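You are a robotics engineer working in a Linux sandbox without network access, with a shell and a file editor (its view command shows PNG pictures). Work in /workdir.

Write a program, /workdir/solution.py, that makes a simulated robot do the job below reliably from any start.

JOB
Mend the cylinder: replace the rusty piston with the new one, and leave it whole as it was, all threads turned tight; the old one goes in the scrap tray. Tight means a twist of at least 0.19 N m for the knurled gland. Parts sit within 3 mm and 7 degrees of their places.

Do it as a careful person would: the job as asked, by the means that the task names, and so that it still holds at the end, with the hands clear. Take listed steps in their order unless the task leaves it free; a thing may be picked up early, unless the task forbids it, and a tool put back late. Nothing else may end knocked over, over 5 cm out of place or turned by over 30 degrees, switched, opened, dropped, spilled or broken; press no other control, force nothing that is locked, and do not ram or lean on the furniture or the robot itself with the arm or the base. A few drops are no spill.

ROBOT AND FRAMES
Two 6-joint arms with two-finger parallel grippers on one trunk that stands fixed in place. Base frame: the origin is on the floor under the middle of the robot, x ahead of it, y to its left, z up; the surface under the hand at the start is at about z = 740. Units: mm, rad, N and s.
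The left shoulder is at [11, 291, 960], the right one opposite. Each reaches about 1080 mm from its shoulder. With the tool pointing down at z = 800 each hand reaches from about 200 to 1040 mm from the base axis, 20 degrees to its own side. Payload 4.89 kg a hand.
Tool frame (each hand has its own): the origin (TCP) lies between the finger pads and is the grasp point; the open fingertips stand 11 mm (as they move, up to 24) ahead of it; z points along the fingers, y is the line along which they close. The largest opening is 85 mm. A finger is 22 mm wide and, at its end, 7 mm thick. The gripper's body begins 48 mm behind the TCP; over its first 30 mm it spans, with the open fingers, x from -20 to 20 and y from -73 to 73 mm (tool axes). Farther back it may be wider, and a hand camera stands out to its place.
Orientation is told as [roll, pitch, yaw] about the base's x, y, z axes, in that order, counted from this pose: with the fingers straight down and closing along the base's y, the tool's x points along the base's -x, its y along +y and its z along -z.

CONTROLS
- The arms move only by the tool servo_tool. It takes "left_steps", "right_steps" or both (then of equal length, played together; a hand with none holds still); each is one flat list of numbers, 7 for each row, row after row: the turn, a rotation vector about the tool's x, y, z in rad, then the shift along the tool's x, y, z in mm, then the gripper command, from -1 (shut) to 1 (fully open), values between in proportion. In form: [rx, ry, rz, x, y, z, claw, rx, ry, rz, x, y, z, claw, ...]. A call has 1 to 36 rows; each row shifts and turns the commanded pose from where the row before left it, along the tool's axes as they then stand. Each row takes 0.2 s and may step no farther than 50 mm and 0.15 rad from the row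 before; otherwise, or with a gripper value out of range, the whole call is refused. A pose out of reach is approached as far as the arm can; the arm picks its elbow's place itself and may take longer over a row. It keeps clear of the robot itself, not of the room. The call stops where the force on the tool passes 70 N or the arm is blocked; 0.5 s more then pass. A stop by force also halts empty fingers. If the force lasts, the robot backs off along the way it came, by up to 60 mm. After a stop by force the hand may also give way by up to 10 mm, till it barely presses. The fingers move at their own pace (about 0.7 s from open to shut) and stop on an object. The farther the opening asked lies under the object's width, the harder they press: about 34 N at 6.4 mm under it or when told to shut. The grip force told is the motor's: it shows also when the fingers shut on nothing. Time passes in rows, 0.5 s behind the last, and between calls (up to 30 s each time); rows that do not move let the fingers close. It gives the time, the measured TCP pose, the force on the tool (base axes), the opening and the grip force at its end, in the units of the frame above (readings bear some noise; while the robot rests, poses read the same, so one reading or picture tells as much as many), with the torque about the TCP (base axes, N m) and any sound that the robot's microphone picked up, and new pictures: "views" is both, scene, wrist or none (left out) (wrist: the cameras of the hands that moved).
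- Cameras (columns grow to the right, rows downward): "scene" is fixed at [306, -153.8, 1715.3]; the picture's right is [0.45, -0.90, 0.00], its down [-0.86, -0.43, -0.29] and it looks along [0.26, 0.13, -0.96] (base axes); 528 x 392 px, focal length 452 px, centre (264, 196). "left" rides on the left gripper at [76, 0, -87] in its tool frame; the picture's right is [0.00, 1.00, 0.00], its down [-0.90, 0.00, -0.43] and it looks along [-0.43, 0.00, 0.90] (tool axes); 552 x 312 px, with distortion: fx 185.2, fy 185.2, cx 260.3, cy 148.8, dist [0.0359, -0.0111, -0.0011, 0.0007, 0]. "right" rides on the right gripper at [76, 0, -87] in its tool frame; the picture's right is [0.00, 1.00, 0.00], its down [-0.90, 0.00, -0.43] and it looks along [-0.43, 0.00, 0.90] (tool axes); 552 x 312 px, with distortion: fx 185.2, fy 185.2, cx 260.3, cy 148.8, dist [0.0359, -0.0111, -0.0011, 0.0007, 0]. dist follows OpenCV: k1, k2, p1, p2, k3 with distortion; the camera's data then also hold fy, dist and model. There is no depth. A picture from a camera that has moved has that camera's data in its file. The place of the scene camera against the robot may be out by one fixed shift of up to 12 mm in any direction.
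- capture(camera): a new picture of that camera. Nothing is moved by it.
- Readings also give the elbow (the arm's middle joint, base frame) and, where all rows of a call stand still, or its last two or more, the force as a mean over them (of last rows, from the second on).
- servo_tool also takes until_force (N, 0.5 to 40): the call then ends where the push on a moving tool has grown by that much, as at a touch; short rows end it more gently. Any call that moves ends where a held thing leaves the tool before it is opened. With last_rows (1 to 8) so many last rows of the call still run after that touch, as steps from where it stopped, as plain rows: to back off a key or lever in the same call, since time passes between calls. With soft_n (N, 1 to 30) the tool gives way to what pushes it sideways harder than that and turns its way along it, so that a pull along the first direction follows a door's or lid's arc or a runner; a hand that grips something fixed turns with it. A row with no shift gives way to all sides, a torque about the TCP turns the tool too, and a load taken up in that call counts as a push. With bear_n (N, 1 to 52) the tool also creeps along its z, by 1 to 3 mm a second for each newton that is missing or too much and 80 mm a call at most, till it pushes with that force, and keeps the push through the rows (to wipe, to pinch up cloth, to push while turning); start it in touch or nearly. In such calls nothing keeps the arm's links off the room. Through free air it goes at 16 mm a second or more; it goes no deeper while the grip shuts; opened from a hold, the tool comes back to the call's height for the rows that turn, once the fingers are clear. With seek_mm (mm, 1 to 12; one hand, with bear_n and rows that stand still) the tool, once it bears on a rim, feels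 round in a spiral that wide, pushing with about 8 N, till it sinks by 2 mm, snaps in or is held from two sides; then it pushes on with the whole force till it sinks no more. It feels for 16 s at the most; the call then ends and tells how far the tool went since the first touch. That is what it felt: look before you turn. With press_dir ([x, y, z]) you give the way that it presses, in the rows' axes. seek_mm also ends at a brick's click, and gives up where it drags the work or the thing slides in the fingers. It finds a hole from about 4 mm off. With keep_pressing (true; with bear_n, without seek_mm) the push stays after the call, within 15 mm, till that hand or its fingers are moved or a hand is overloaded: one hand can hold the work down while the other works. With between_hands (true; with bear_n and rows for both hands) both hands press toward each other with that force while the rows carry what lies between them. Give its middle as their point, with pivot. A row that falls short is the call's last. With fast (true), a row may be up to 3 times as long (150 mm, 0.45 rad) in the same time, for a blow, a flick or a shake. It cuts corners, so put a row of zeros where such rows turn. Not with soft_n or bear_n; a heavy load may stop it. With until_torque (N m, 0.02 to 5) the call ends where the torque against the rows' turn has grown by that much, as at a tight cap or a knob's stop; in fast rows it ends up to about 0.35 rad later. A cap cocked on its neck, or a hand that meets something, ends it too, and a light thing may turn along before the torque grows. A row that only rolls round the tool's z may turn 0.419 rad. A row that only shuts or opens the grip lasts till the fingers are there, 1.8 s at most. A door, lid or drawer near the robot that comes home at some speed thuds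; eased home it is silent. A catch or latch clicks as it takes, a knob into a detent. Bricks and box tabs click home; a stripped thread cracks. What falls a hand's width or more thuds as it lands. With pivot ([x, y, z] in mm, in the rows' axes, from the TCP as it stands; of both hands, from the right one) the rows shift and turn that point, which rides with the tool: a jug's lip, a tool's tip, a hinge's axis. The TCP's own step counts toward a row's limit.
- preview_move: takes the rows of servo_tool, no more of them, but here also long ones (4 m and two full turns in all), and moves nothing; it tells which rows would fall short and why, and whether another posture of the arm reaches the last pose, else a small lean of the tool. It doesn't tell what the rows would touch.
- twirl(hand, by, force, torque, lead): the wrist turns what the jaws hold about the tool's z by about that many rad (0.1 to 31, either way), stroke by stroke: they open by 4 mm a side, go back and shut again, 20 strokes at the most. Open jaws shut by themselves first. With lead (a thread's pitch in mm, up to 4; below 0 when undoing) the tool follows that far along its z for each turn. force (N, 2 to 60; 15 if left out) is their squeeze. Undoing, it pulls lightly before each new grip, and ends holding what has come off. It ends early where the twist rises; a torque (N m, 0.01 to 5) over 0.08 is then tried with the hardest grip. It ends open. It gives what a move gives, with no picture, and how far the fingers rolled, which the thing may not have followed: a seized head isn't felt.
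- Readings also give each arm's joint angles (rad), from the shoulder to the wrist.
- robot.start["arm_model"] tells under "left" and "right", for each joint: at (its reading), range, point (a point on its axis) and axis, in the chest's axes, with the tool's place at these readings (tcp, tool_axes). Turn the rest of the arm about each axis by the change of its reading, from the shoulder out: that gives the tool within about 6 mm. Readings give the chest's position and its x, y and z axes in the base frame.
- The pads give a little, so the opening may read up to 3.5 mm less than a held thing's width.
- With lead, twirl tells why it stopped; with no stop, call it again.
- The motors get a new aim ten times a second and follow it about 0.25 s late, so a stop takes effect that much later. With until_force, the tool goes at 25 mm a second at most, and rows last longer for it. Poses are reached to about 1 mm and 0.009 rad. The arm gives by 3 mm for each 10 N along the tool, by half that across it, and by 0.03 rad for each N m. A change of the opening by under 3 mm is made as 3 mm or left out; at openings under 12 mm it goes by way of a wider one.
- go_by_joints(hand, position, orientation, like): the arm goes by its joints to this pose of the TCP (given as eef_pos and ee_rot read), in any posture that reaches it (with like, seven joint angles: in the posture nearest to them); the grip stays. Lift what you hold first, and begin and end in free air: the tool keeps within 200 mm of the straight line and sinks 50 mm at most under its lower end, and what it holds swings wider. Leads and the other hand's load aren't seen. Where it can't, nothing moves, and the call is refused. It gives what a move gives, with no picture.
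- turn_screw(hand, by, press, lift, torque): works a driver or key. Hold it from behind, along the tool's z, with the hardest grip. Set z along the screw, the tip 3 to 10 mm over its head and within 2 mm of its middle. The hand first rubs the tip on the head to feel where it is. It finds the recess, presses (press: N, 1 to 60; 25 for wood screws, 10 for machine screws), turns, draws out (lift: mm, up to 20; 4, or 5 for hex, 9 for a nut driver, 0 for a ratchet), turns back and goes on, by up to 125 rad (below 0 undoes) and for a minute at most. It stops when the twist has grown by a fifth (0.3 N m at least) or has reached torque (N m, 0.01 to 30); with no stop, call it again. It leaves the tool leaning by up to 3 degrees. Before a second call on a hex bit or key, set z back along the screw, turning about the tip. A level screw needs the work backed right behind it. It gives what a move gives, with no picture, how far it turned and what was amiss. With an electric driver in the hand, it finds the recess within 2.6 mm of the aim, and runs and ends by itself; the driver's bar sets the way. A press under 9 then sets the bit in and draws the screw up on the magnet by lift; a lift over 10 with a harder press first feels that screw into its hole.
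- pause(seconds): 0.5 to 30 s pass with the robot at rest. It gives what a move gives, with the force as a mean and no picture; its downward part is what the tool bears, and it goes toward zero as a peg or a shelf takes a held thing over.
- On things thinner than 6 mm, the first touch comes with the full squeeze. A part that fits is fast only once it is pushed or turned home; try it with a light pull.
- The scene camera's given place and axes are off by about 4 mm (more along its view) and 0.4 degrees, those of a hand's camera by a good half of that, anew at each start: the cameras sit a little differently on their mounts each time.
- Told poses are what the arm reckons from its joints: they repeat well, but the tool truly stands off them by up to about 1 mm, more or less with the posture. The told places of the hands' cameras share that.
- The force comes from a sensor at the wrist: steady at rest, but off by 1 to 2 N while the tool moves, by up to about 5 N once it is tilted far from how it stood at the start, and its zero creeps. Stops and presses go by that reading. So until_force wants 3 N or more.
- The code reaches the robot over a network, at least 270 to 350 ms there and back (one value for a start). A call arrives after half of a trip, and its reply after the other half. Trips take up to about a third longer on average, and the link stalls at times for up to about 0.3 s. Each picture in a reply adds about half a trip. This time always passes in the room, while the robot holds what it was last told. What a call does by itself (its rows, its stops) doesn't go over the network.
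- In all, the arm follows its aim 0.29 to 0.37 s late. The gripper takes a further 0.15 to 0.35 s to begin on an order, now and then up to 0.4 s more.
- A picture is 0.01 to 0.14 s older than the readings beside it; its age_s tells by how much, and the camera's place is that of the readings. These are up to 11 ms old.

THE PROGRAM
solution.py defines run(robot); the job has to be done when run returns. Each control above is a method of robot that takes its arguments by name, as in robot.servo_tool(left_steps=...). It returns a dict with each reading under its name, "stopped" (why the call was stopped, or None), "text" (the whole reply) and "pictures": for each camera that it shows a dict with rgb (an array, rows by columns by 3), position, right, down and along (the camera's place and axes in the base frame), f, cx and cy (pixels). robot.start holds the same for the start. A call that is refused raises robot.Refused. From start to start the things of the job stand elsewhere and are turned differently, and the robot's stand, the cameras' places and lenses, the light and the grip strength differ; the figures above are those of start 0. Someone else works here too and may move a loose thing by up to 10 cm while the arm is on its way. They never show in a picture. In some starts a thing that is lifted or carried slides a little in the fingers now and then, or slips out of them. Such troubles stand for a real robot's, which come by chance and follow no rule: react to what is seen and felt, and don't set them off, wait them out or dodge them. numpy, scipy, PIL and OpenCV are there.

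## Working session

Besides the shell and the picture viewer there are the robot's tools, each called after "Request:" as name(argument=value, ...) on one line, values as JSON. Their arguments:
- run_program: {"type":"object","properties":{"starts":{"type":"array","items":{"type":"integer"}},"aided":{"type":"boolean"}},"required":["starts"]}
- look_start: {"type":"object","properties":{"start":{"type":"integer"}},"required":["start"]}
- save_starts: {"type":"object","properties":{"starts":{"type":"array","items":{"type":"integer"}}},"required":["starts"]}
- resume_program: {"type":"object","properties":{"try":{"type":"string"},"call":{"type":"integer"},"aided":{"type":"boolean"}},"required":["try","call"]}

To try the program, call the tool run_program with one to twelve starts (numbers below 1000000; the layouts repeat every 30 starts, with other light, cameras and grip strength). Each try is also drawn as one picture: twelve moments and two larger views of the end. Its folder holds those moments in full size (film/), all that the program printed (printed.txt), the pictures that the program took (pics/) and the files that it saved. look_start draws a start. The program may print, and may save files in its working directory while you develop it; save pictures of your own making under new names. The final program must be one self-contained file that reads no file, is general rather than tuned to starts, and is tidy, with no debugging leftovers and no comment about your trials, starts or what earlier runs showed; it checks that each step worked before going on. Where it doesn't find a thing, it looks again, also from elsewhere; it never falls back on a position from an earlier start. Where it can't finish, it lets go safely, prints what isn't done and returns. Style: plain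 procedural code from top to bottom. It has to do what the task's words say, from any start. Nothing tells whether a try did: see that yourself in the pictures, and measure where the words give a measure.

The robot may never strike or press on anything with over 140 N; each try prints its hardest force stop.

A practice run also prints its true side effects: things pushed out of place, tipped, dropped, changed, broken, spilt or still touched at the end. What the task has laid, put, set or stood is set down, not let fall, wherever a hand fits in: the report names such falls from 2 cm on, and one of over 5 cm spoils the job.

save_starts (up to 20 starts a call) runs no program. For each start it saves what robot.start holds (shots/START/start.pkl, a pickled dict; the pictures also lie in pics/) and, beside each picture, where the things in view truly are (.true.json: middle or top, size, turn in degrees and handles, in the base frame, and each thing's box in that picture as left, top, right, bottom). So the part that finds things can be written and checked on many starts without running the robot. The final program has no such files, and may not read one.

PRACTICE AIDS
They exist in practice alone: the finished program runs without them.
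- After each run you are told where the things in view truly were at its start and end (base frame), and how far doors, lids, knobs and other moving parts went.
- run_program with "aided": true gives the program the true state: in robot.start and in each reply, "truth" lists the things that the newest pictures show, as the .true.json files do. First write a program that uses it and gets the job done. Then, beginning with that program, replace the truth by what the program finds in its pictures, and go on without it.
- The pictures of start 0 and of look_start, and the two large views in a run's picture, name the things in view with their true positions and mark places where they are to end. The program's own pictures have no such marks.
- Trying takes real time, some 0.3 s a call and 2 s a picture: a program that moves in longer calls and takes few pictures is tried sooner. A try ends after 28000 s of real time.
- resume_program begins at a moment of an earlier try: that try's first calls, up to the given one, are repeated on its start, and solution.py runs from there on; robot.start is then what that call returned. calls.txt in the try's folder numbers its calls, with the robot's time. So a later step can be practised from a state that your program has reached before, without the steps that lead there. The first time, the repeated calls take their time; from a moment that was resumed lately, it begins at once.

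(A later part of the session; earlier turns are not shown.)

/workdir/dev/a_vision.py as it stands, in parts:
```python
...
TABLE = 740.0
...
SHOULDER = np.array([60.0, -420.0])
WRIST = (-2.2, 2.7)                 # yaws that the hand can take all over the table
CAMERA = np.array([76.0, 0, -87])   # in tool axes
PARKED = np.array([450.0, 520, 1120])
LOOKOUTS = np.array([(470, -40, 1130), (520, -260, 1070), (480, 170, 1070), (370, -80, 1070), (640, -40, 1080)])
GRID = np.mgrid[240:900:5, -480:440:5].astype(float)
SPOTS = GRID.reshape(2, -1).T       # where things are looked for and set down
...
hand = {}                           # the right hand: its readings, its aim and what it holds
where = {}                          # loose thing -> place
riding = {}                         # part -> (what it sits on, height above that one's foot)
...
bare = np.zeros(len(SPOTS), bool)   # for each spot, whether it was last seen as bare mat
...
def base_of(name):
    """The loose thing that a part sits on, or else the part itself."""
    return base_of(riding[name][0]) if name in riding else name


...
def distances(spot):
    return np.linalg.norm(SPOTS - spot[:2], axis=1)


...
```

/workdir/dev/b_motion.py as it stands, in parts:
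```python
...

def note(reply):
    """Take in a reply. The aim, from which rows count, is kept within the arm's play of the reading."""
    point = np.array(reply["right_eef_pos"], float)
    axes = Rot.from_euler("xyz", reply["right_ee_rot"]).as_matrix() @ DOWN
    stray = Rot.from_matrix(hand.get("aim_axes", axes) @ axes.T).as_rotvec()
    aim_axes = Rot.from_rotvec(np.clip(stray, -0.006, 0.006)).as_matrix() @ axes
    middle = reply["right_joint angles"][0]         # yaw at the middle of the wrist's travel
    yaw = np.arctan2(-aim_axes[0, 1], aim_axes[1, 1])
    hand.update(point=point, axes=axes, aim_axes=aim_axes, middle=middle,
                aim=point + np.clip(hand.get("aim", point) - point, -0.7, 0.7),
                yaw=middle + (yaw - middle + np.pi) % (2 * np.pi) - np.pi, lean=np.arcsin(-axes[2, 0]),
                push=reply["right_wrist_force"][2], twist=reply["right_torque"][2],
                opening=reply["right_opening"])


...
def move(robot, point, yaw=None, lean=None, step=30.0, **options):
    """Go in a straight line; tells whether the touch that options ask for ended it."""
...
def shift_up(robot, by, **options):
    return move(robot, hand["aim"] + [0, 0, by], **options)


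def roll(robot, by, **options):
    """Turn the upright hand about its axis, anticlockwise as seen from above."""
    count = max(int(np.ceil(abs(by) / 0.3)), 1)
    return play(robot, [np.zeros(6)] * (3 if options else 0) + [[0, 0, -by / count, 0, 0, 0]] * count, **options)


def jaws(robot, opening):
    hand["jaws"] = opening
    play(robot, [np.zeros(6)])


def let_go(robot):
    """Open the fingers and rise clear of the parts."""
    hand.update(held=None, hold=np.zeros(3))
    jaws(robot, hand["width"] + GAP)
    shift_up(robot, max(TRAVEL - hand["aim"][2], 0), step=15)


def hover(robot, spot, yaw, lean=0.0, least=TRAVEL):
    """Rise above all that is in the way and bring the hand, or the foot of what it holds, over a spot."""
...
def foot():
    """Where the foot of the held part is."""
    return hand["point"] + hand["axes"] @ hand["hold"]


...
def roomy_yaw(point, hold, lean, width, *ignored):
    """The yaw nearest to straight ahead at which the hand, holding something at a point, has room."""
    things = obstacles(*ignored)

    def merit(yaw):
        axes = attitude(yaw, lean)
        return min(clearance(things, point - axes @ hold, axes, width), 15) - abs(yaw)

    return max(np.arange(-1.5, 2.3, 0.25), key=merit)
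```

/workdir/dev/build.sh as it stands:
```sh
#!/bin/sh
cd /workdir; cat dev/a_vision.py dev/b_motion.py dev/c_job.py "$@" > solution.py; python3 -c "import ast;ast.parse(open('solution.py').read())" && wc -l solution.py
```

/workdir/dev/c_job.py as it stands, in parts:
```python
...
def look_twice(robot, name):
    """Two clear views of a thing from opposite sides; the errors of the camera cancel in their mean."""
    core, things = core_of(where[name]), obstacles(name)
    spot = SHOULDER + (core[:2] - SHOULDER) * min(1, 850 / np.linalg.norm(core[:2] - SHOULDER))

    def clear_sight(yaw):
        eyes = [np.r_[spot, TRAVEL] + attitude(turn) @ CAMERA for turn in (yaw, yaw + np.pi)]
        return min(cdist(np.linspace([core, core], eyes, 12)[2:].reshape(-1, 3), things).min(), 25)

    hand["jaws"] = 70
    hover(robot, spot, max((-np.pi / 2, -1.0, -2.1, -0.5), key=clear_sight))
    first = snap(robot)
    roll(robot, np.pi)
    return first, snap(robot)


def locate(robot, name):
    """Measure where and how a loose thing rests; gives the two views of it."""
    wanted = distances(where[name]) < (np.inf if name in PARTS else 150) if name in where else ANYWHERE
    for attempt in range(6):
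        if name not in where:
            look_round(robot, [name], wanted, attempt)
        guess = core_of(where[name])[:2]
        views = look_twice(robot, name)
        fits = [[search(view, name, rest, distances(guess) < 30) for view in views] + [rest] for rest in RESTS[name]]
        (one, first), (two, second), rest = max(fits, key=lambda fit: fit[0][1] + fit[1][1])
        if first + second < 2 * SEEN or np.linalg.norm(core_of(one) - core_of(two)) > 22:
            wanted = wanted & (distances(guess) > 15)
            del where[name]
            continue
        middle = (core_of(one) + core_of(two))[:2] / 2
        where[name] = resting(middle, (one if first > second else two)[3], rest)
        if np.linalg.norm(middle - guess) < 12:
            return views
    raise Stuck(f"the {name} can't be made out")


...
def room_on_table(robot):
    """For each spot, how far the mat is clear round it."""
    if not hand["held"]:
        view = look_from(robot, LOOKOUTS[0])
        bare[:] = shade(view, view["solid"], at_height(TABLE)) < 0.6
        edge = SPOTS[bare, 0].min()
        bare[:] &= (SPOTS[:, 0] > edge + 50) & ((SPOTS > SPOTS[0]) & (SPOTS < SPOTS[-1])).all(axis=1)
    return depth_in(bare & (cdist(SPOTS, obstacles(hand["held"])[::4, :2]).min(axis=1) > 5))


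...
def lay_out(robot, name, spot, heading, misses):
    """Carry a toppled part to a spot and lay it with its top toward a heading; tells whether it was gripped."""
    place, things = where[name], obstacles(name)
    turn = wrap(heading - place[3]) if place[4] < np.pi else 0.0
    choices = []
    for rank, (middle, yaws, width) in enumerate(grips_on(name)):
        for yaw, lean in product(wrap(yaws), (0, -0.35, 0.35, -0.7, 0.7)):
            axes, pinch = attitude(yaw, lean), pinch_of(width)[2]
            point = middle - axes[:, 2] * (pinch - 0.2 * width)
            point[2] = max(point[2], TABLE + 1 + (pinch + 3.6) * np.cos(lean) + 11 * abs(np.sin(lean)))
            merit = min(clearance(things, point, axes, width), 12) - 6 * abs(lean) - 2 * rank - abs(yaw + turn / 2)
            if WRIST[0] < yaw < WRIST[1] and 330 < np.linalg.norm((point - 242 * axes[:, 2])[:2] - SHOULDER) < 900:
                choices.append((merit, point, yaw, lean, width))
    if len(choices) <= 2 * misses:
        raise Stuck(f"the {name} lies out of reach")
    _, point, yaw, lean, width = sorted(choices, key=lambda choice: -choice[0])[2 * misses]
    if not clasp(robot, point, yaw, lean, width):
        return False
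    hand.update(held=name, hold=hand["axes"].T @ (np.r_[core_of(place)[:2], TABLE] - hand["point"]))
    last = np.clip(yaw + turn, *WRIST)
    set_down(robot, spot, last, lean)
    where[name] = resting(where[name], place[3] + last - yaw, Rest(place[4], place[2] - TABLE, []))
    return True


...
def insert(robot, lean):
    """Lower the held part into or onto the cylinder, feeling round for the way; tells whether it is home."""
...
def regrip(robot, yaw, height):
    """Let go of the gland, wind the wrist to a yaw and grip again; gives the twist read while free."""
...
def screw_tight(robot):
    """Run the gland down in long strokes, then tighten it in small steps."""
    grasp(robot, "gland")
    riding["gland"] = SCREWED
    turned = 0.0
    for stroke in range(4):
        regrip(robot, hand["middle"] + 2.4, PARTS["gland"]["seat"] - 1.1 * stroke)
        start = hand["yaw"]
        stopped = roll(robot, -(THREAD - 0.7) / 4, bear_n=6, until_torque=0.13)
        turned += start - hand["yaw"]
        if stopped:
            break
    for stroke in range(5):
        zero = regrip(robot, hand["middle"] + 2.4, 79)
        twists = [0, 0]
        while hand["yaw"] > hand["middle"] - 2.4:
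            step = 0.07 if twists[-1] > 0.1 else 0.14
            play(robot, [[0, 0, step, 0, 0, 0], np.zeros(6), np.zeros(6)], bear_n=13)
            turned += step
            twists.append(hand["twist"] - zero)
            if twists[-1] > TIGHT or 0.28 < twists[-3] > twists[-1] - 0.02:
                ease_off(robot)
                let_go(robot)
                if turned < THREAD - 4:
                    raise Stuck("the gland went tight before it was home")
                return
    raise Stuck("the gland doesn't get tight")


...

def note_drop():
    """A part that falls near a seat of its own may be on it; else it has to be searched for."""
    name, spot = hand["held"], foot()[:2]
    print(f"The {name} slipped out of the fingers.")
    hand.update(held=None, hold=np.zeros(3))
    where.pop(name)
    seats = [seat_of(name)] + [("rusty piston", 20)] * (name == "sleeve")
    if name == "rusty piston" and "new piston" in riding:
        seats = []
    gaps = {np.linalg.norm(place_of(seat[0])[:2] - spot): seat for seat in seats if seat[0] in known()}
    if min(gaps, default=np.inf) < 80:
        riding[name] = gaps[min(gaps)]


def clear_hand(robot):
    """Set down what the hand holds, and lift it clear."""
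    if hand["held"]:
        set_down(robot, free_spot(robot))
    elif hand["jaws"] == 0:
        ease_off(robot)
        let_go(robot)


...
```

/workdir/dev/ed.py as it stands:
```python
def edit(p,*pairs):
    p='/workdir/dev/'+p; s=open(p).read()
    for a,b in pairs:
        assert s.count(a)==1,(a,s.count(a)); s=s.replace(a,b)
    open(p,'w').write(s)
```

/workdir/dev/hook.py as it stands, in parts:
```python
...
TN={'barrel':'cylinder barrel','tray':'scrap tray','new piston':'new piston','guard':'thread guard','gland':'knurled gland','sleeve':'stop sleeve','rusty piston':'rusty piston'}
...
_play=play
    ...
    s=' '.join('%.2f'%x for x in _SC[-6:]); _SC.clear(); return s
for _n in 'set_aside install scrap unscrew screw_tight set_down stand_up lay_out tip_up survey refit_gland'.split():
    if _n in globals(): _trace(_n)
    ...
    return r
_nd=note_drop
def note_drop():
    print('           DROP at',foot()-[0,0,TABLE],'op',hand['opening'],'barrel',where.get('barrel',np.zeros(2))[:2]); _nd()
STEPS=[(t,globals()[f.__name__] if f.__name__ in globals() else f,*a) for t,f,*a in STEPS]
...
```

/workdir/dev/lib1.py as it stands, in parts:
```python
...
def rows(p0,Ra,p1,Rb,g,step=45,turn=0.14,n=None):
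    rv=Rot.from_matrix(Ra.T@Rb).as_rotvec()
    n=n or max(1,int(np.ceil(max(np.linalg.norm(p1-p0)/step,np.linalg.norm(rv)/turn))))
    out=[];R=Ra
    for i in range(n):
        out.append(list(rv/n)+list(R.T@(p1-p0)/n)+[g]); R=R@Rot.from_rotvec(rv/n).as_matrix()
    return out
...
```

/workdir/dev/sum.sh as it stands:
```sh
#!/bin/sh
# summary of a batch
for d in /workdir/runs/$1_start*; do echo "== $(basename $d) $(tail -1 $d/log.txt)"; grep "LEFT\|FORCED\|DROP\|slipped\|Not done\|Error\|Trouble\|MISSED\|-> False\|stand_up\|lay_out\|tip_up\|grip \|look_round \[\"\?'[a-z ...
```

View /workdir/m0.png

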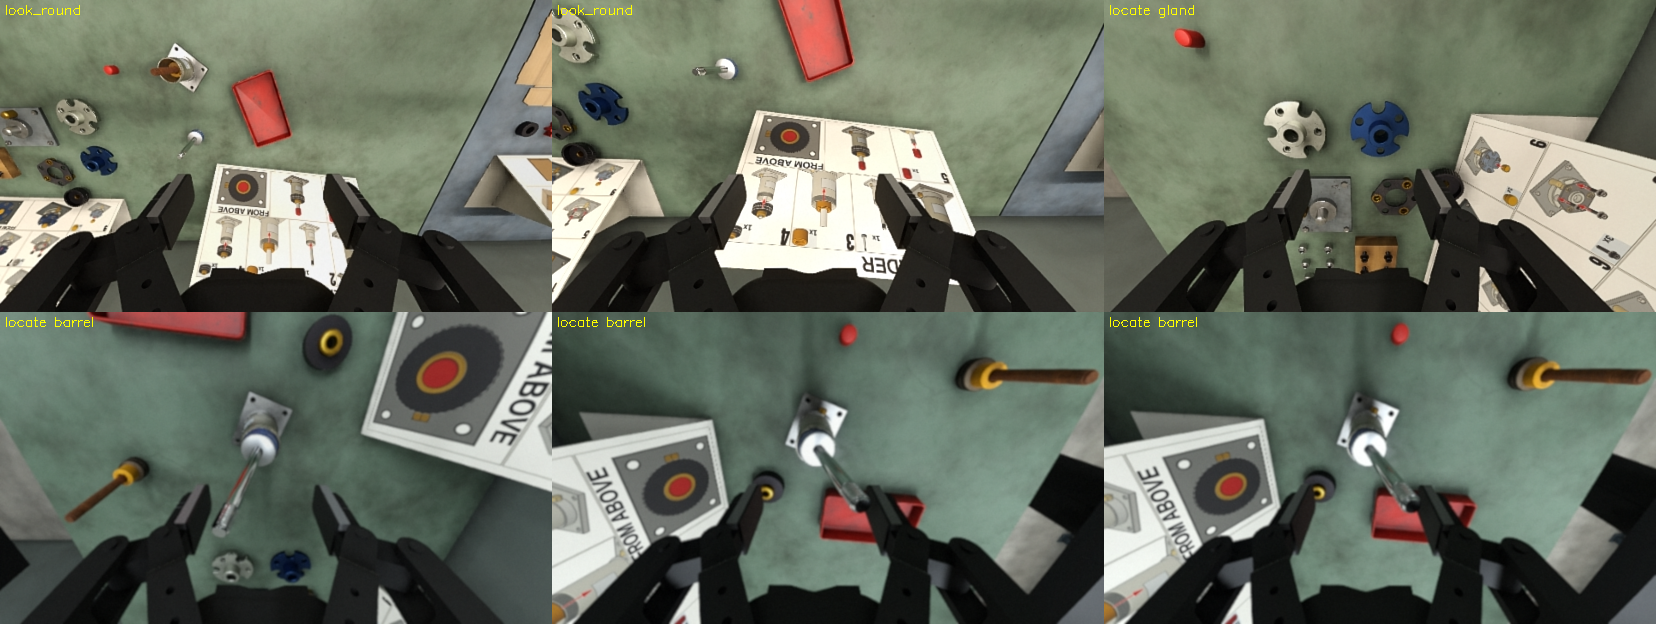

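```bash
cd /workdir
python3 - <<'EOF'
import sys; sys.path.insert(0,'/workdir/dev')
from ed import edit
edit('a_vision.py',
('''WRIST = (-2.2, 2.7)                 # yaws that the hand can take all over the table
''',''),
('LOOKOUTS = np.array([(470, -40, 1130), (520, -260, 1070), (480, 170, 1070), (370, -80, 1070), (640, -40, 1080)])',
 'LOOKOUTS = np.array([(470, -40, 1130), (520, -260, 1070), (480, 170, 1070),\n                     (370, -80, 1070), (640, -40, 1080), (560, -540, 1070)])'),
('np.mgrid[240:900:5, -480:440:5]','np.mgrid[220:940:5, -800:500:5]'))
edit('b_motion.py',
('''def note(reply):''','''def yaw_range(spot):
    """The least and the greatest yaw that the hand can take over a spot."""
    x, y = spot[:2] - SHOULDER
    return np.arctan2(y, x) - np.arcsin(min(133 / np.hypot(x, y), 1)) + np.array([-2.8, 2.8])


def note(reply):'''),
('''    return max(np.arange(-1.5, 2.3, 0.25), key=merit)''','''    return max(np.clip(np.arange(-1.5, 2.3, 0.25), *yaw_range(point)), key=merit)'''))
edit('c_job.py',
('''max((-np.pi / 2, -1.0, -2.1, -0.5), key=clear_sight))''','''max(np.clip([-np.pi / 2, -1.0, -2.1, -0.5], *yaw_range(spot) - [0, np.pi]), key=clear_sight))'''),
('''    for attempt in range(6):
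        if name not in where:''','''    for attempt in range(10):
        if name not in where:'''),
('''(distances(guess) > 15)''','''(distances(guess) > (30 if max(first, second) < 0.4 else 10))'''),
('''        edge = SPOTS[bare, 0].min()
        bare[:] &= (SPOTS[:, 0] > edge + 50) & ((SPOTS > SPOTS[0]) & (SPOTS < SPOTS[-1])).all(axis=1)
''','''        edge = SPOTS[bare, 0].min()
        bare[:] &= ((SPOTS > [edge + 50, -480]) & (SPOTS < [900, 440])).all(axis=1)
'''),
('''            if WRIST[0] < yaw < WRIST[1] and 330 < np.linalg.norm((point - 242 * axes[:, 2])[:2] - SHOULDER) < 900:
''','''            wrist = (point - 242 * axes[:, 2])[:2]
            if yaw == np.clip(yaw, *yaw_range(wrist)) and 330 < np.linalg.norm(wrist - SHOULDER) < 900:
'''),
('np.clip(yaw + turn, *WRIST)','np.clip(yaw + turn, *yaw_range(spot))'),
('''def note_drop():
    """A part that falls near a seat of its own may be on it; else it has to be searched for."""
    name, spot = hand["held"], foot()[:2]
    print(f"The {name} slipped out of the fingers.")
    hand.update(held=None, hold=np.zeros(3))
    where.pop(name)
''','''def straighten(robot):
    """Close the fingers loosely over the cylinder, both ways, so that a part stuck askew up there slides home."""
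    hand["jaws"] = 85
    shift_up(robot, max(TABLE + 250 - hand["aim"][2], 0))
    hover(robot, where["barrel"][:2], 0.0, least=TABLE + 250)
    if move(robot, np.r_[where["barrel"][:2], TABLE + 168], until_force=5):
        shift_up(robot, 5)
    for turn in (0.0, np.pi / 2, -np.pi / 2):
        roll(robot, turn)
        jaws(robot, hand["width"] + 5)
        jaws(robot, 85)


def after_drop(robot):
    """A part that falls near a seat of its own may be on it; else it has to be searched for."""
    name, spot = hand["held"], foot()[:2]
    print(f"The {name} slipped out of the fingers.")
    del where[name]
'''),
('''        riding[name] = gaps[min(gaps)]
''','''        riding[name] = gaps[min(gaps)]
    let_go(robot)
    if base_of(name) == "barrel":
        straighten(robot)
'''),
('''        try:
            clear_hand(robot)
            step(robot, *arguments)
            return True
        except Dropped:
            note_drop()
''','''        try:
            try:
                clear_hand(robot)
                step(robot, *arguments)
                return True
            except Dropped:
                after_drop(robot)
'''))
edit('hook.py',("""_nd=note_drop
def note_drop():""","""_nd=after_drop
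def after_drop(robot):"""),("[:2]); _nd()","[:2]); _nd(robot)"),("survey refit_gland'","survey refit_gland straighten'"))
EOF
cat dev/x1.py; grep -n "bear_n': 13\|install guard" runs/022_start13/log.txt | tail -5 | sed 's/  */ /g'; grep -n "" runs/022_start13/calls.txt | sed -n 305,318p | tr '\n' ' '
```

```text
def run(robot):
    hand.clear(); hand.update(held=None, hold=np.zeros(3), jaws=78, wanted_lean=0.0)
    note(robot.start)
    where['barrel']=np.r_[hand['point'][:2],TABLE,0,0]
    shift_up(robot,10)
    zero=regrip(robot,hand['middle']-1,79)
    print('zero',zero)
    for i in range(16):
        play(robot, [[0, 0, -0.05, 0, 0, 0], np.zeros(6), np.zeros(6)], bear_n=12)
        print(i,'z %.1f yaw %.2f twist %.3f push %.1f'%(hand['point'][2],hand['yaw'],hand['twist']-zero,hand['push']))
178: . {'bear_n': 13} p [553.4 57.2 841.6] foot 101.6 yaw 2.34 push 13.0 twist 0.20 op 55.5
179: . {'bear_n': 13} p [553.4 57.2 841.4] foot 101.4 yaw 2.27 push 12.2 twist 0.25 op 55.5
180: . {'bear_n': 13} p [553.6 57.2 840.5] foot 100.5 yaw 2.20 push 11.6 twist 0.21 op 55.5
181: . {'bear_n': 13} p [553.5 57.4 840. ] foot 100.0 yaw 2.13 push 12.4 twist 0.36 op 55.5
182: 832.8 #314 install guard
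305:305 814.5 s servo_tool 306:306 816.1 s servo_tool 307:307 817.7 s servo_tool 308:308 819.4 s servo_tool 309:309 821.0 s servo_tool 310:310 822.6 s servo_tool 311:311 824.2 s servo_tool 312:312 825.8 s servo_tool 313:313 827.5 s servo_tool 314:314 828.7 s servo_tool 315:315 830.4 s servo_tool 316:316 832.8 s servo_tool 317:317 839.6 s servo_tool 318:318 839.9 s capture 
```

```bash
cd /workdir && sed -i "s/wanted_lean=0.0)/wanted_lean=0.0, width=56)/" dev/x1.py && dev/build.sh dev/x1.py && grep "bear_n': 13" runs/022_start13/log.txt | sed 's/.*p \[/[/'
```

```text
944 solution.py
[553.3  57.3 843.3] foot 103.3 yaw 2.83 push 11.1 twist 0.06 op 55.5
[553.3  57.3 842.8] foot 102.8 yaw 2.69 push 12.8 twist 0.06 op 55.5
[553.4  57.1 842.4] foot 102.4 yaw 2.55 push 13.0 twist 0.06 op 55.5
[553.4  57.1 842.1] foot 102.1 yaw 2.41 push 13.2 twist 0.15 op 55.5
[553.4  57.2 841.6] foot 101.6 yaw 2.34 push 13.0 twist 0.20 op 55.5
[553.4  57.2 841.4] foot 101.4 yaw 2.27 push 12.2 twist 0.25 op 55.5
[553.6  57.2 840.5] foot 100.5 yaw 2.20 push 11.6 twist 0.21 op 55.5
[553.5  57.4 840. ] foot 100.0 yaw 2.13 push 12.4 twist 0.36 op 55.5
```

Request:
resume_program(try="runs/022_start13", call=315, aided=true)

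```text
start 13: the program ran to its end; ended at 865 s after 20 calls; force stops 0; side effects: cyl gland is still touched; picture: runs/024_start13/film.png
truly, at the start (base frame, mm): cylinder barrel middle [553.0, 57.0, 784.0], turned -120.0 degrees; new piston middle [636.0, -166.0, 803.0], turned -62.0 degrees; thread guard middle [553.0, 57.0, 881.0], turned -120.0 degrees; knurled gland middle [553.0, 57.0, 832.0], turned -120.0 degrees; rusty piston middle [553.0, 57.0, 825.0], turned -120.0 degrees; scrap tray top [701.0, 143.0, 744.0], turned 175.0 degrees; thick lobed hub middle [631.0, -395.0, 756.0], turned -90.0 degrees; scrap tray middle [701.0, 143.0, 755.0], turned -5.0 degrees; thin lobed hub middle [760.0, -395.0, 756.0], turned -55.0 degrees
truly, at the end (base frame, mm): cylinder barrel middle [554.0, 57.0, 784.0], turned -117.0 degrees; new piston middle [554.0, 57.0, 825.0], turned 42.0 degrees; thread guard middle [445.0, 110.0, 751.0], turned -120.0 degrees; knurled gland middle [554.0, 57.0, 832.0], turned 25.0 degrees; rusty piston middle [510.0, -61.0, 803.0], turned -74.0 degrees; scrap tray top [701.0, 143.0, 744.0], turned 175.0 degrees; scrap tray middle [701.0, 143.0, 755.0], turned -5.0 degrees; leaflet middle [963.0, 84.0, 873.0], turned -88.0 degrees; brown box inner wall middle [475.0, 698.0, 741.0], turned to 0.0 degrees (shut 90.0, open 0.0); brown box wall top middle [475.0, 725.0, 741.0], turned to -0.0 degrees (shut 90.0, open 0.0); brown box front wall middle [475.0, 753.0, 741.0], turned to -0.0 degrees (shut 90.0, open 0.0)
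truly, parts that move: brown box inner wall turns from 90 (shut) to 0 (open) degrees: 0 at the start, 0 to 0 on the way, 0 at the end; brown box wall top turns from 90 (shut) to 0 (open) degrees: -0 at the start, -0 to -0 on the way, -0 at the end; brown box front wall turns from 90 (shut) to 0 (open) degrees: -0 at the start, -0 to -0 on the way, -0 at the end
zero 0.0
0 z 846.6 yaw -0.38 twist -0.330 push 13.1
1 z 846.6 yaw -0.33 twist -0.290 push 12.7
2 z 846.6 yaw -0.28 twist -0.250 push 10.2
3 z 846.6 yaw -0.23 twist -0.230 push 10.4
4 z 846.6 yaw -0.18 twist -0.190 push 11.2
5 z 846.6 yaw -0.13 twist -0.140 push 12.6
6 z 846.6 yaw -0.08 twist -0.110 push 13.0
7 z 846.6 yaw -0.03 twist -0.070 push 12.4
8 z 846.6 yaw 0.02 twist -0.050 push 12.3
9 z 846.6 yaw 0.07 twist -0.050 push 12.7
10 z 846.7 yaw 0.12 twist -0.040 push 10.9
11 z 846.7 yaw 0.17 twist -0.050 push 10.8
12 z 846.7 yaw 0.22 twist -0.060 push 12.9
13 z 846.7 yaw 0.27 twist -0.060 push 11.9
14 z 846.7 yaw 0.32 twist -0.060 push 12.6
15 z 846.7 yaw 0.37 twist -0.060 push 12.5
```

```bash
cd /workdir && python3 - <<'EOF'
import sys; sys.path.insert(0,'/workdir/dev')
from ed import edit
edit('c_job.py',
('''    for stroke in range(5):
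        zero = regrip(robot, hand["middle"] + 2.4, 79)
        twists = [0, 0]
        while hand["yaw"] > hand["middle"] - 2.4:
''','''    for stroke in range(8):
        zero = regrip(robot, hand["middle"] + 2.4, 79)
        twists = [0, 0]
        while hand["yaw"] > hand["middle"] - 2.4 and hand["point"][2] > TABLE + 101.5:     # palm off the rod
'''))
s=open('/workdir/dev/x4.py').read()
open('/workdir/dev/x5.py','w').write('''

# ---- dev: forced drops right over the barrel
_rng=np.random.default_rng(); _S={'n':{}}
def sabotage(robot,rows,o):
    n=hand['held']
    if not n or 'insert' not in _T['tag'] or _S['n'].get(n,0)>=(3 if 'piston' in n else 1): return rows
    at=foot().copy()
    for k,row in enumerate(rows):
        d=hand['axes']@np.array(row[3:]); at=at+d
        g=np.linalg.norm(at[:2]-where['barrel'][:2])
        if g<3 and (np.linalg.norm(d[:2])>10 and _rng.random()<(.7 if 'piston' in n else .3) or 'until_force' in o):
            if k: _play(robot,rows[:k],**o)
            _S['n'][n]=_S['n'].get(n,0)+1
            tail=[np.r_[r,(hand['width']+14)/42.5-1] for r in (list(rows[k:k+1]) if not o else [])+[np.zeros(6)]*3]
            _T['calls']+=1; note(robot.servo_tool(right_steps=np.ravel(tail).tolist(),views='none')); print('           FORCED')
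            r=robot.capture(camera='right'); print('           DROPSTATE',[(t['centre'],t['tilt']) for t in r['truth'] if t['name']==TN[n]]); _T['calls']+=1
            raise Dropped
    return rows
''')
EOF
dev/build.sh dev/hook.py dev/x5.py
```

```text
1030 solution.py
```

Request:
run_program(starts=[44,33,35,38], aided=true)

```text
start 44: the program ran to its end; ended at 1014 s after 434 calls; force stops 0; side effects: none; picture: runs/025_start44/film.png
truly, at the start (base frame, mm): cylinder barrel middle [695.0, -225.0, 784.0], turned -112.0 degrees; new piston middle [540.0, -213.0, 803.0], turned 2.0 degrees; thread guard middle [695.0, -225.0, 881.0], turned -112.0 degrees; knurled gland middle [695.0, -225.0, 832.0], turned -112.0 degrees; rusty piston middle [695.0, -225.0, 825.0], turned -112.0 degrees; scrap tray top [595.0, -58.0, 744.0], turned 84.0 degrees; thick lobed hub middle [631.0, -545.0, 756.0], turned -90.0 degrees; thin lobed hub middle [761.0, -544.0, 756.0], turned -55.0 degrees; scrap tray middle [595.0, -58.0, 755.0], turned -96.0 degrees
truly, at the end (base frame, mm): cylinder barrel middle [692.0, -225.0, 784.0], turned -113.0 degrees; new piston middle [693.0, -224.0, 825.0], turned 14.0 degrees; thread guard middle [693.0, -224.0, 881.0], turned -50.0 degrees; knurled gland middle [692.0, -225.0, 832.0], turned 42.0 degrees; rusty piston middle [595.0, -57.0, 807.0], turned -34.0 degrees; scrap tray top [595.0, -58.0, 744.0], turned 84.0 degrees; brown box inner wall middle [475.0, 548.0, 741.0], turned to 0.0 degrees (shut 90.0, open 0.0); brown box wall top middle [475.0, 575.0, 741.0], turned to -0.0 degrees (shut 90.0, open 0.0); brown box front wall middle [475.0, 603.0, 741.0], turned to -0.0 degrees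 (shut 90.0, open 0.0); brown box left front ear middle [369.0, 601.0, 741.0], turned to -0.0 degrees (shut 90.0, open 0.0); scrap tray middle [595.0, -58.0, 755.0], turned -96.0 degrees; brown box right front ear middle [580.0, 601.0, 741.0], turned to -0.0 degrees (shut 90.0, open 0.0); brown box middle [475.0, 713.0, 741.0], turned 0.0 degrees; brown box left side middle [369.0, 713.0, 741.0], turned to 0.0 degrees (shut 90.0, open 0.0); collar middle [664.0, 615.0, 748.0], turned -90.0 degrees; brown box right side middle [580.0, 714.0, 741.0], turned to 0.0 degrees (shut 90.0, open 0.0)
truly, parts that move: brown box inner wall turns from 90 (shut) to 0 (open) degrees: 0 at the start, 0 to 0 on the way, 0 at the end; brown box wall top turns from 90 (shut) to 0 (open) degrees: -0 at the start, -0 to -0 on the way, -0 at the end; brown box front wall turns from 90 (shut) to 0 (open) degrees: -0 at the start, -0 to -0 on the way, -0 at the end; brown box left front ear turns from 90 (shut) to 0 (open) degrees: -0 at the start, -0 to -0 on the way, -0 at the end; brown box right front ear turns from 90 (shut) to 0 (open) degrees: -0 at the start, -0 to -0 on the way, -0 at the end; brown box left side turns from 90 (shut) to 0 (open) degrees: 0 at the start, 0 to 0 on the way, 0 at the end; brown box right side turns from 90 (shut) to 0 (open) degrees: 0 at the start, 0 to 0 on the way, 0 at the end

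start 33: the program ran to its end; ended at 1390 s after 533 calls; force stops 0; side effects: none; picture: runs/025_start33/film.png
truly, at the start (base frame, mm): cylinder barrel middle [625.0, -78.0, 784.0], turned -68.0 degrees; new piston middle [504.0, -118.0, 803.0], turned -92.0 degrees; thread guard middle [625.0, -78.0, 881.0], turned -68.0 degrees; knurled gland middle [625.0, -78.0, 832.0], turned -68.0 degrees; rusty piston middle [625.0, -78.0, 825.0], turned -68.0 degrees; scrap tray top [588.0, 114.0, 744.0], turned 71.0 degrees; scrap tray middle [588.0, 114.0, 755.0], turned -109.0 degrees; thick lobed hub middle [581.0, -495.0, 756.0], turned -90.0 degrees; thin lobed hub middle [711.0, -494.0, 756.0], turned -55.0 degrees; leaflet middle [877.0, -104.0, 873.0], turned -89.0 degrees
truly, at the end (base frame, mm): cylinder barrel middle [622.0, -80.0, 784.0], turned -69.0 degrees; new piston middle [623.0, -80.0, 825.0], turned -76.0 degrees; thread guard middle [623.0, -80.0, 881.0], turned -134.0 degrees; knurled gland middle [622.0, -80.0, 832.0], turned 83.0 degrees; rusty piston middle [589.0, 115.0, 807.0], turned 19.0 degrees; scrap tray top [588.0, 114.0, 744.0], turned 71.0 degrees; brown box inner wall middle [425.0, 598.0, 741.0], turned to 0.0 degrees (shut 90.0, open 0.0); brown box wall top middle [425.0, 625.0, 741.0], turned to -0.0 degrees (shut 90.0, open 0.0); brown box front wall middle [425.0, 653.0, 741.0], turned to -0.0 degrees (shut 90.0, open 0.0); brown box right front ear middle [530.0, 651.0, 741.0], turned to -0.0 degrees (shut 90.0, open 0.0); brown box left front ear middle [319.0, 651.0, 741.0], turned to -0.0 degrees (shut 90.0, open 0.0); scrap tray middle [588.0, 114.0, 755.0], turned -109.0 degrees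; collar middle [614.0, 665.0, 748.0], turned -90.0 degrees
truly, parts that move: brown box inner wall turns from 90 (shut) to 0 (open) degrees: 0 at the start, 0 to 0 on the way, 0 at the end; brown box wall top turns from 90 (shut) to 0 (open) degrees: -0 at the start, -0 to -0 on the way, -0 at the end; brown box front wall turns from 90 (shut) to 0 (open) degrees: -0 at the start, -0 to -0 on the way, -0 at the end; brown box right front ear turns from 90 (shut) to 0 (open) degrees: -0 at the start, -0 to -0 on the way, -0 at the end; brown box left front ear turns from 90 (shut) to 0 (open) degrees: -0 at the start, -0 to -0 on the way, -0 at the end

start 35: the program ran to its end; ended at 1288 s after 514 calls; force stops 0; side effects: cyl gland was dropped, not set down; cyl rod was dropped, not set down; picture: runs/025_start35/film.png
truly, at the start (base frame, mm): cylinder barrel middle [553.0, -176.0, 784.0], turned -126.0 degrees; new piston middle [572.0, -30.0, 803.0], turned 130.0 degrees; thread guard middle [553.0, -176.0, 881.0], turned -126.0 degrees; knurled gland middle [553.0, -176.0, 832.0], turned -126.0 degrees; rusty piston middle [553.0, -176.0, 825.0], turned -126.0 degrees; scrap tray top [644.0, 81.0, 744.0], turned 100.0 degrees; scrap tray middle [644.0, 81.0, 755.0], turned -80.0 degrees; thick lobed hub middle [581.0, -445.0, 756.0], turned -90.0 degrees; thin lobed hub middle [710.0, -445.0, 756.0], turned -55.0 degrees
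truly, at the end (base frame, mm): cylinder barrel middle [552.0, -174.0, 784.0], turned -127.0 degrees; new piston middle [552.0, -173.0, 825.0], turned 128.0 degrees; thread guard middle [552.0, -173.0, 881.0], turned -133.0 degrees; knurled gland middle [552.0, -174.0, 832.0], turned -17.0 degrees; rusty piston middle [645.0, 81.0, 807.0], turned -57.0 degrees; scrap tray top [644.0, 81.0, 744.0], turned 100.0 degrees; brown box inner wall middle [425.0, 648.0, 741.0], turned to 0.0 degrees (shut 90.0, open 0.0); brown box wall top middle [425.0, 675.0, 741.0], turned to -0.0 degrees (shut 90.0, open 0.0); brown box front wall middle [425.0, 703.0, 741.0], turned to -0.0 degrees (shut 90.0, open 0.0); brown box right front ear middle [531.0, 701.0, 741.0], turned to -0.0 degrees (shut 90.0, open 0.0); scrap tray middle [644.0, 81.0, 755.0], turned -80.0 degrees
truly, parts that move: brown box inner wall turns from 90 (shut) to 0 (open) degrees: 0 at the start, 0 to 0 on the way, 0 at the end; brown box wall top turns from 90 (shut) to 0 (open) degrees: -0 at the start, -0 to -0 on the way, -0 at the end; brown box front wall turns from 90 (shut) to 0 (open) degrees: -0 at the start, -0 to -0 on the way, -0 at the end; brown box right front ear turns from 90 (shut) to 0 (open) degrees: -0 at the start, -0 to -0 on the way, -0 at the end; brown box left front ear turns from 90 (shut) to 0 (open) degrees: -0 at the start, -0 to -0 on the way, -0 at the end

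start 38: the program ran to its end; ended at 4796 s after 1019 calls; force stops 0; side effects: none; picture: runs/025_start38/film.png
truly, at the start (base frame, mm): cylinder barrel middle [462.0, 99.0, 784.0], turned -131.0 degrees; new piston middle [553.0, -107.0, 803.0], turned -55.0 degrees; thread guard middle [462.0, 99.0, 881.0], turned -131.0 degrees; knurled gland middle [462.0, 99.0, 832.0], turned -131.0 degrees; rusty piston middle [462.0, 99.0, 825.0], turned -131.0 degrees; scrap tray top [636.0, 94.0, 744.0], turned 5.0 degrees; scrap tray middle [636.0, 94.0, 755.0], turned -175.0 degrees
truly, at the end (base frame, mm): cylinder barrel middle [461.0, 100.0, 784.0], turned -130.0 degrees; new piston middle [434.0, 139.0, 797.0], turned 142.0 degrees; stop sleeve middle [521.0, -9.0, 770.0], turned -97.0 degrees; thread guard middle [431.0, -29.0, 751.0], turned -132.0 degrees; knurled gland middle [426.0, 241.0, 755.0], turned 21.0 degrees; rusty piston middle [521.0, -9.0, 803.0], turned -97.0 degrees; scrap tray top [636.0, 94.0, 744.0], turned 5.0 degrees; scrap tray middle [636.0, 94.0, 755.0], turned -175.0 degrees; brown box inner wall middle [375.0, 748.0, 741.0], turned to 0.0 degrees (shut 90.0, open 0.0)
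truly, parts that move: brown box inner wall turns from 90 (shut) to 0 (open) degrees: 0 at the start, 0 to 0 on the way, 0 at the end
```

```bash
cd /workdir && dev/sum.sh 025 > /tmp/s.txt; grep -v "FORCED\|slipped" /tmp/s.txt | awk '/^==/{n=0} n++<30' | cut -c1-118; grep -h "SIGN" runs/02[235]_*/log.txt | awk '{v=$NF; $NF=""; $1=""; a[$0]=a[$0]" "v} END{for(k in a) print k":"a[k]}' | python3 -c "
import sys,numpy as np
for l in sys.stdin:
    k,v=l.split(':'); v=np.array(v.split(),float).reshape(-1,2).mean(1); v.sort(); print(k,len(v),v[:9].round(2),v[-1])"
```

```text
== 025_start33 END 1389.2
 DROPSTATE [([711.0, -16.0, 754.0], 97)]
 DROP at [622.2 -80.1 148.9] op 26.4 barrel [622.4 -79.8]
 333.2 #127 look_round ['new piston'] 0
 -> ['[ 706.5 -634.9] yaw 48 tilt 97 err [ 37.3 -572.4] true -61.0/97', '0.38 0.45']
 359.4 #133 look_round ['new piston'] 1
 -> ['[ 733.4 -732.6] yaw 291 tilt 97 err [ 44.5 -775.1] true -61.0/97', '0.35 0.43 0.40 0.39 0.39 0.48']
 419.0 #143 look_round ['new piston'] 2
 -> ['[650.8 -19.1] yaw 2 tilt 97 err [ 2.3 -1.2] true -61.0/97', '0.41 0.40 0.39 0.45 0.37 0.54']
 -> pic 31 [648.2 -16. ] yaw 1 tilt 97 err [-0.2 1.5] true -61.0/97 | 0.19 0.21 0.61 0.44
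 473.3 #153 stand_up new piston
 477.9 #155 lay_out new piston [435.0, -145.0] 1.73 0
 grip [707.77, -14.58, 773.01] 0.02 0 12
 -> pic 34 [ 430.7 -157.4] yaw 97 tilt 97 err [-1.4 0.6] true 119.0/97 | 0.20 0.18 0.55 0.35
 524.2 #168 tip_up new piston 1.70
 DROPSTATE [([623.0, -79.0, 825.0], 0)]
 DROP at [622.8 -80.8 148.7] op 26.4 barrel [622.5 -80.1]
 DROPSTATE [([624.0, -78.0, 825.0], 0)]
 DROP at [622.4 -80.2 148.7] op 26.4 barrel [622.4 -79.5]
 DROPSTATE [([639.0, -161.0, 750.0], 180)]
 DROP at [622.4 -77.5 171.5] op 42.0 barrel [622.6 -77.7]
 834.9 #302 look_round ['sleeve'] 0
 -> ['[ 564.4 -667. ] yaw 21 tilt 90 err [ -65.3 -502.5] true -112.0/180', '0.63 0.67']
 861.1 #313 look_round ['sleeve'] 2
 DROPSTATE [([623.0, -78.0, 836.0], 0)]
 DROP at [623.1 -78. 178.7] op 70.8 barrel [622.8 -77.7]
 DROPSTATE [([623.0, -80.0, 881.0], 0)]
 DROP at [621.7 -80.2 173.4] op 32.7 barrel [621.4 -80.2]
 . {'bear_n': 13} p [621.5 -78.3 846. ] foot 106.0 yaw 2.61 push 14.9 twist 0.33 op 55.5
== 025_start35 END 1287.7
 DROPSTATE [([550.0, -175.0, 825.0], 0)]
 DROP at [ 553.4 -175.1 149.6] op 25.9 barrel [ 552.8 -174.4]
 DROPSTATE [([551.0, -176.0, 825.0], 0)]
 DROP at [ 550.6 -173.9 149.4] op 25.9 barrel [ 551. -174.]
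 DROPSTATE [([551.0, -176.0, 825.0], 0)]
 DROP at [ 551. -174.4 149.4] op 25.9 barrel [ 551. -174.1]
 DROPSTATE [([551.0, -176.0, 792.0], 0)]
 DROP at [ 551.1 -173.6 171.2] op 41.5 barrel [ 551.6 -174.4]
 DROPSTATE [([564.0, -268.0, 757.0], 168)]
 DROP at [ 550.6 -173.5 178. ] op 70.3 barrel [ 551.5 -174.3]
 689.0 #287 look_round ['gland'] 0
 -> ['[ 560.7 -265.7] yaw 0 tilt 180 err [0.7 3.3] true -5.0/180', '0.40 0.43 0.49']
 -> pic 50 [ 560.8 -267.4] yaw 0 tilt 180 err [0.8 1.6] true -5.0/180 | 0.33 0.26 0.21 0.21 0.42 0.43
 704.6 #293 stand_up gland
 709.1 #295 lay_out gland [410.0, -25.0] 1.21 0
 grip [560.81, -267.37, 764.66] 1.00 0 56
 -> pic 53 [411.1 -26. ] yaw 0 tilt 180 err [-148.9 243. ] true -5.0/180 | 0.33 0.23 0.20 0.23 0.38 0.40
 755.4 #308 tip_up gland 1.21
 -> pic 55 [411.7 -36.2] yaw 70 tilt 90 err [-0.1 0.3] true -21.0/90 | 0.28 0.20 0.48 0.33 0.26 0.26
 794.5 #321 tip_up gland 1.22
 LEFT op 0.8
 DROP at [416.4 -23.8 74.5] op 0.8 barrel [ 551.3 -173.9]
 874.2 #348 look_round ['gland'] 0
 -> ['[413. -11.] yaw 0 tilt 180 err [-1. -0.] true -28.0/0', '0.47 0.42 0.53']
 LEFT op 20.4
 DROP at [415. -9. 178.] op 0.0 barrel [ 551.3 -174. ]
 920.0 #365 look_round ['gland'] 0
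 -> ['[386.6 187.4] yaw 0 tilt 180 err [-2.4 -3.6] true -22.0/0', '0.43 0.44 0.59']
 DROPSTATE [([552.0, -173.0, 881.0], 0)]
== 025_start38 END 4795.1
 DROPSTATE [([434.0, 139.0, 797.0], 150)]
 DROP at [460.9 99.5 187.4] op 25.8 barrel [460.8 99.7]
 323.4 #127 look_round ['new piston'] 0
 349.1 #134 look_round ['new piston'] 1
 -> ['[ 523.4 -766.3] yaw 50 tilt 97 err [ 129.4 -857.2] true 142.0/150', '0.28 0.26 0.22 0.23 0.45 0.46']
 373.1 #140 look_round ['new piston'] 2
 -> ['[ 722.7 -446. ] yaw 190 tilt 97 err [ 227.1 -595.5] true 142.0/150', '0.24 0.21 0.25 0.28 0.39 0.47']
 398.0 #146 look_round ['new piston'] 3
 -> ['[ 687.9 -585.9] yaw 287 tilt 97 err [ 272.5 -784.6] true 142.0/150', '0.34 0.43 0.43 0.38 0.40 0.40']
 484.1 #162 look_round ['new piston'] 4
 567.6 #179 look_round ['new piston'] 5
 -> ['[ 672.2 -474.8] yaw 229 tilt 97 err [ 197.1 -661. ] true 142.0/150', '0.39 0.40 0.32 0.42 0.35 0.40']
 653.3 #197 look_round ['new piston'] 6
 -> ['[ 681.6 -305. ] yaw 241 tilt 97 err [ 217.1 -498.7] true 142.0/150', '0.33 0.38 0.35 0.40 0.37 0.31']
 733.2 #213 look_round ['new piston'] 7
 -> ['[ 592.4 -439.7] yaw 278 tilt 97 err [ 167.4 -640.6] true 142.0/150', '0.35 0.39 0.37 0.32 0.34 0.38']
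 814.5 #230 look_round ['new piston'] 8
 895.9 #248 look_round ['new piston'] 9
 -> ['[ 524.9 -439.3] yaw 265 tilt 97 err [ 85.2 -640.6] true 142.0/150', '0.32 0.38 0.32 0.34 0.34 0.36']
Trouble: the new piston can't be made out.
 985.9 #268 look_round ['new piston'] 0
 -> ['[ 523.4 -767.1] yaw 51 tilt 97 err [ 129. -857.7] true 142.0/150', '0.45 0.43 0.44 0.45']
1020.4 #276 look_round ['new piston'] 1
 -> ['[ 722.3 -448.2] yaw 182 tilt 97 err [ 225.8 -589.6] true 142.0/150', '0.26 0.28 0.43 0.37 0.39 0.46']
1055.5 #284 look_round ['new piston'] 2
1131.6 #298 look_round ['new piston'] 3
 -> ['[ 688.3 -586.4] yaw 287 tilt 97 err [ 272.7 -785.2] true 142.0/150', '0.34 0.42 0.43 0.37 0.39 0.40']
1221.2 #314 look_round ['new piston'] 4
1309.2 #331 look_round ['new piston'] 5
== 025_start44 END 1013.5
 DROPSTATE [([692.0, -225.0, 825.0], 0)]
 DROP at [ 692.4 -223.6 150.4] op 26.0 barrel [ 692.8 -224.2]
 DROPSTATE [([692.0, -225.0, 825.0], 0)]
 DROP at [ 692.8 -224.6 149. ] op 26.0 barrel [ 692.3 -224.8]
 DROPSTATE [([692.0, -226.0, 825.0], 0)]
 DROP at [ 692.4 -224.7 149.3] op 26.0 barrel [ 692.1 -224.8]
 DROPSTATE [([692.0, -225.0, 792.0], 0)]
 DROP at [ 691.9 -225.1 171.6] op 42.3 barrel [ 692. -225.4]
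 DROPSTATE [([692.0, -226.0, 836.0], 0)]
 DROP at [ 692.3 -224.6 178.5] op 70.4 barrel [ 692. -225.2]
 DROPSTATE [([693.0, -225.0, 881.0], 0)]
 DROP at [ 693.1 -223.8 173.6] op 32.9 barrel [ 692.5 -223.8]
 . {'bear_n': 13} p [ 692.1 -224.4 843. ] foot 103.0 yaw 1.66 push 12.7 twist 0.33 op 55.7
 guard  33 [0.06 0.6  0.6  0.61 0.61 0.62 0.62 0.62 0.62] 0.68
 sleeve  29 [0.   0.   0.01 0.02 0.74 0.75 0.77 0.78 0.8 ] 1.295
 new piston  27 [0.04 0.05 0.06 0.15 0.22 0.55 0.58 0.62 0.62] 0.785
 gland  63 [0.08 0.08 0.17 0.42 0.42 0.44 0.44 0.44 0.45] 0.5349999999999999
 rusty piston  18 [0.   0.01 0.01 0.01 0.57 0.58 0.59 0.6  0.63] 0.71
```

```bash
cd /workdir && grep -n "" runs/025_start35/log.txt | grep -v "bear_n\|locate\|SIGN\|-> pic" | sed -n '/install new piston/,$p' | cut -c1-130 | sed 's/  */ /g; s/the push on the t/push/' | grep -v "FORCED\|DROPSTATE\|slipped\|is_below\|True 0\." | awk 'NR>18' | head -90
```

```text
97: 453.9 #186 install new piston
100: 462.9 #191 take new piston 0.00
105: -> hold [-0.1 0. 95.5] yaw 0.00 op 12.0
106: 483.9 #198 insert 0.00
109: . stopped in row {'until_force': 5.0} p [ 551.1 -174.3 857.2] foot 21.7 yaw 0.00 push 1.2 twist 0.02 op 12.0
110: -> True
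115: 513.2 #212 install sleeve 0.52
118: 523.8 #216 take sleeve 0.52
123: -> hold [10.8 -0. 29. ] yaw -0.50 op 27.6
124: 549.2 #223 insert 0.52
129: DROP at [ 551.1 -173.6 171.2] op 41.5 barrel [ 551.6 -174.4]
131: 562.3 #232 straighten
132: 588.5 #244 install sleeve 0.52
137: 598.0 #249 refit_gland
138: 598.0 #249 install gland
141: 608.6 #253 take gland 0.00
144: -> hold [-0.3 -0. 28.7] yaw 0.00 op 55.6
145: 633.9 #260 insert 0.00
148: DROP at [ 550.6 -173.5 178. ] op 70.3 barrel [ 551.5 -174.3]
150: 645.3 #266 straighten
151: 669.6 #278 refit_gland
152: 669.6 #278 install gland
155: 678.5 #283 take gland 0.00
161: 689.0 #287 look_round ['gland'] 0
162: -> ['[ 560.7 -265.7] yaw 0 tilt 180 err [0.7 3.3] true -5.0/180', '0.40 0.43 0.49']
164: 704.6 #293 stand_up gland
165: 704.6 #293 free_stretch gland
166: -> (array([410., -25.]), np.float64(1.2123942156038081))
167: 709.1 #295 lay_out gland [410.0, -25.0] 1.21 0
168: grip [560.81, -267.37, 764.66] 1.00 0 56
169: 724.3 #298 set_down [410.0, -25.0] 1.00 0
170: . stopped in row {'until_force': 5.0} p [412. -24.9 767.6] foot 2.8 yaw 1.00 push -2.2 twist 0.02 op 
173: 755.4 #308 tip_up gland 1.21
174: . stopped in row {'until_force': 4} p [407.5 -36.4 780.2] foot 29.2 yaw 1.21 push -4.2 twist -0.02 op 55
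177: 794.5 #321 tip_up gland 1.22
178: . stopped in row {'until_force': 4} p [411.4 -36.7 762.6] foot 11.6 yaw 1.22 push -4.1 twist -0.05 op 55
183: -> hold [-0.2 0. 29.2] yaw 0.00 op 55.9
184: 860.0 #341 insert 0.00
185: LEFT op 0.8
186: DROP at [416.4 -23.8 74.5] op 0.8 barrel [ 551.3 -173.9]
188: 866.6 #344 refit_gland
189: 866.6 #344 install gland
192: 874.2 #348 take gland 0.00
194: 874.2 #348 look_round ['gland'] 0
195: -> ['[413. -11.] yaw 0 tilt 180 err [-1. -0.] true -28.0/0', '0.47 0.42 0.53']
197: -> hold [-0.4 -0. 28.5] yaw 0.00 op 55.9
198: 904.3 #357 insert 0.00
199: LEFT op 20.4
200: HEARD ['heard: thud']
201: DROP at [415. -9. 178.] op 0.0 barrel [ 551.3 -174. ]
203: 912.5 #361 refit_gland
204: 912.5 #361 install gland
207: 920.0 #365 take gland 0.00
209: 920.0 #365 look_round ['gland'] 0
210: -> ['[386.6 187.4] yaw 0 tilt 180 err [-2.4 -3.6] true -22.0/0', '0.43 0.44 0.59']
212: -> hold [-0.6 -0. 28.1] yaw 0.00 op 55.9
213: 950.6 #374 insert 0.00
216: . stopped in row {'until_force': 5.0} p [ 551.3 -174. 848.9] foot 80.8 yaw 0.00 push -1.8 twist 0.02 op 55
217: -> True
222: 984.0 #389 screw_tight
238:1092.7 #434 install guard
241:1103.1 #438 take guard 0.00
244: -> hold [ 0.2 -0. 26.2] yaw 0.00 op 18.8
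245:1128.4 #445 insert 0.00
250: DROP at [ 552.5 -172.8 172.7] op 32.9 barrel [ 552.1 -172.5]
252:1140.8 #454 straighten
253:1167.2 #466 install guard
256:1176.3 #471 take guard 0.00
261: -> hold [ 0.2 -0. 26.6] yaw 0.00 op 18.4
262:1196.2 #478 insert 0.00
265: . stopped in row {'until_force': 5.0} p [ 552.4 -172.5 896.2] foot 129.6 yaw 0.00 push 0.5 twist 0.02 op 18.4
266: -> True
271:1219.5 #491 scrap rusty piston
274:1231.5 #496 take rusty piston 0.52
277: -> hold [43.8 0. 84.8] yaw -0.50 op 12.0
280:1260.5 #506 set_down [644.28, 81.98] 0.71 0.52
281: . stopped in row {'until_force': 5.0} p [641.8 79. 839.3] foot 4.0 yaw 0.71 push -2.2 twist 0.06 op 12.0
284:The cylinder is mended and the rusty piston is in the scrap tray.
285:END 1287.7
```

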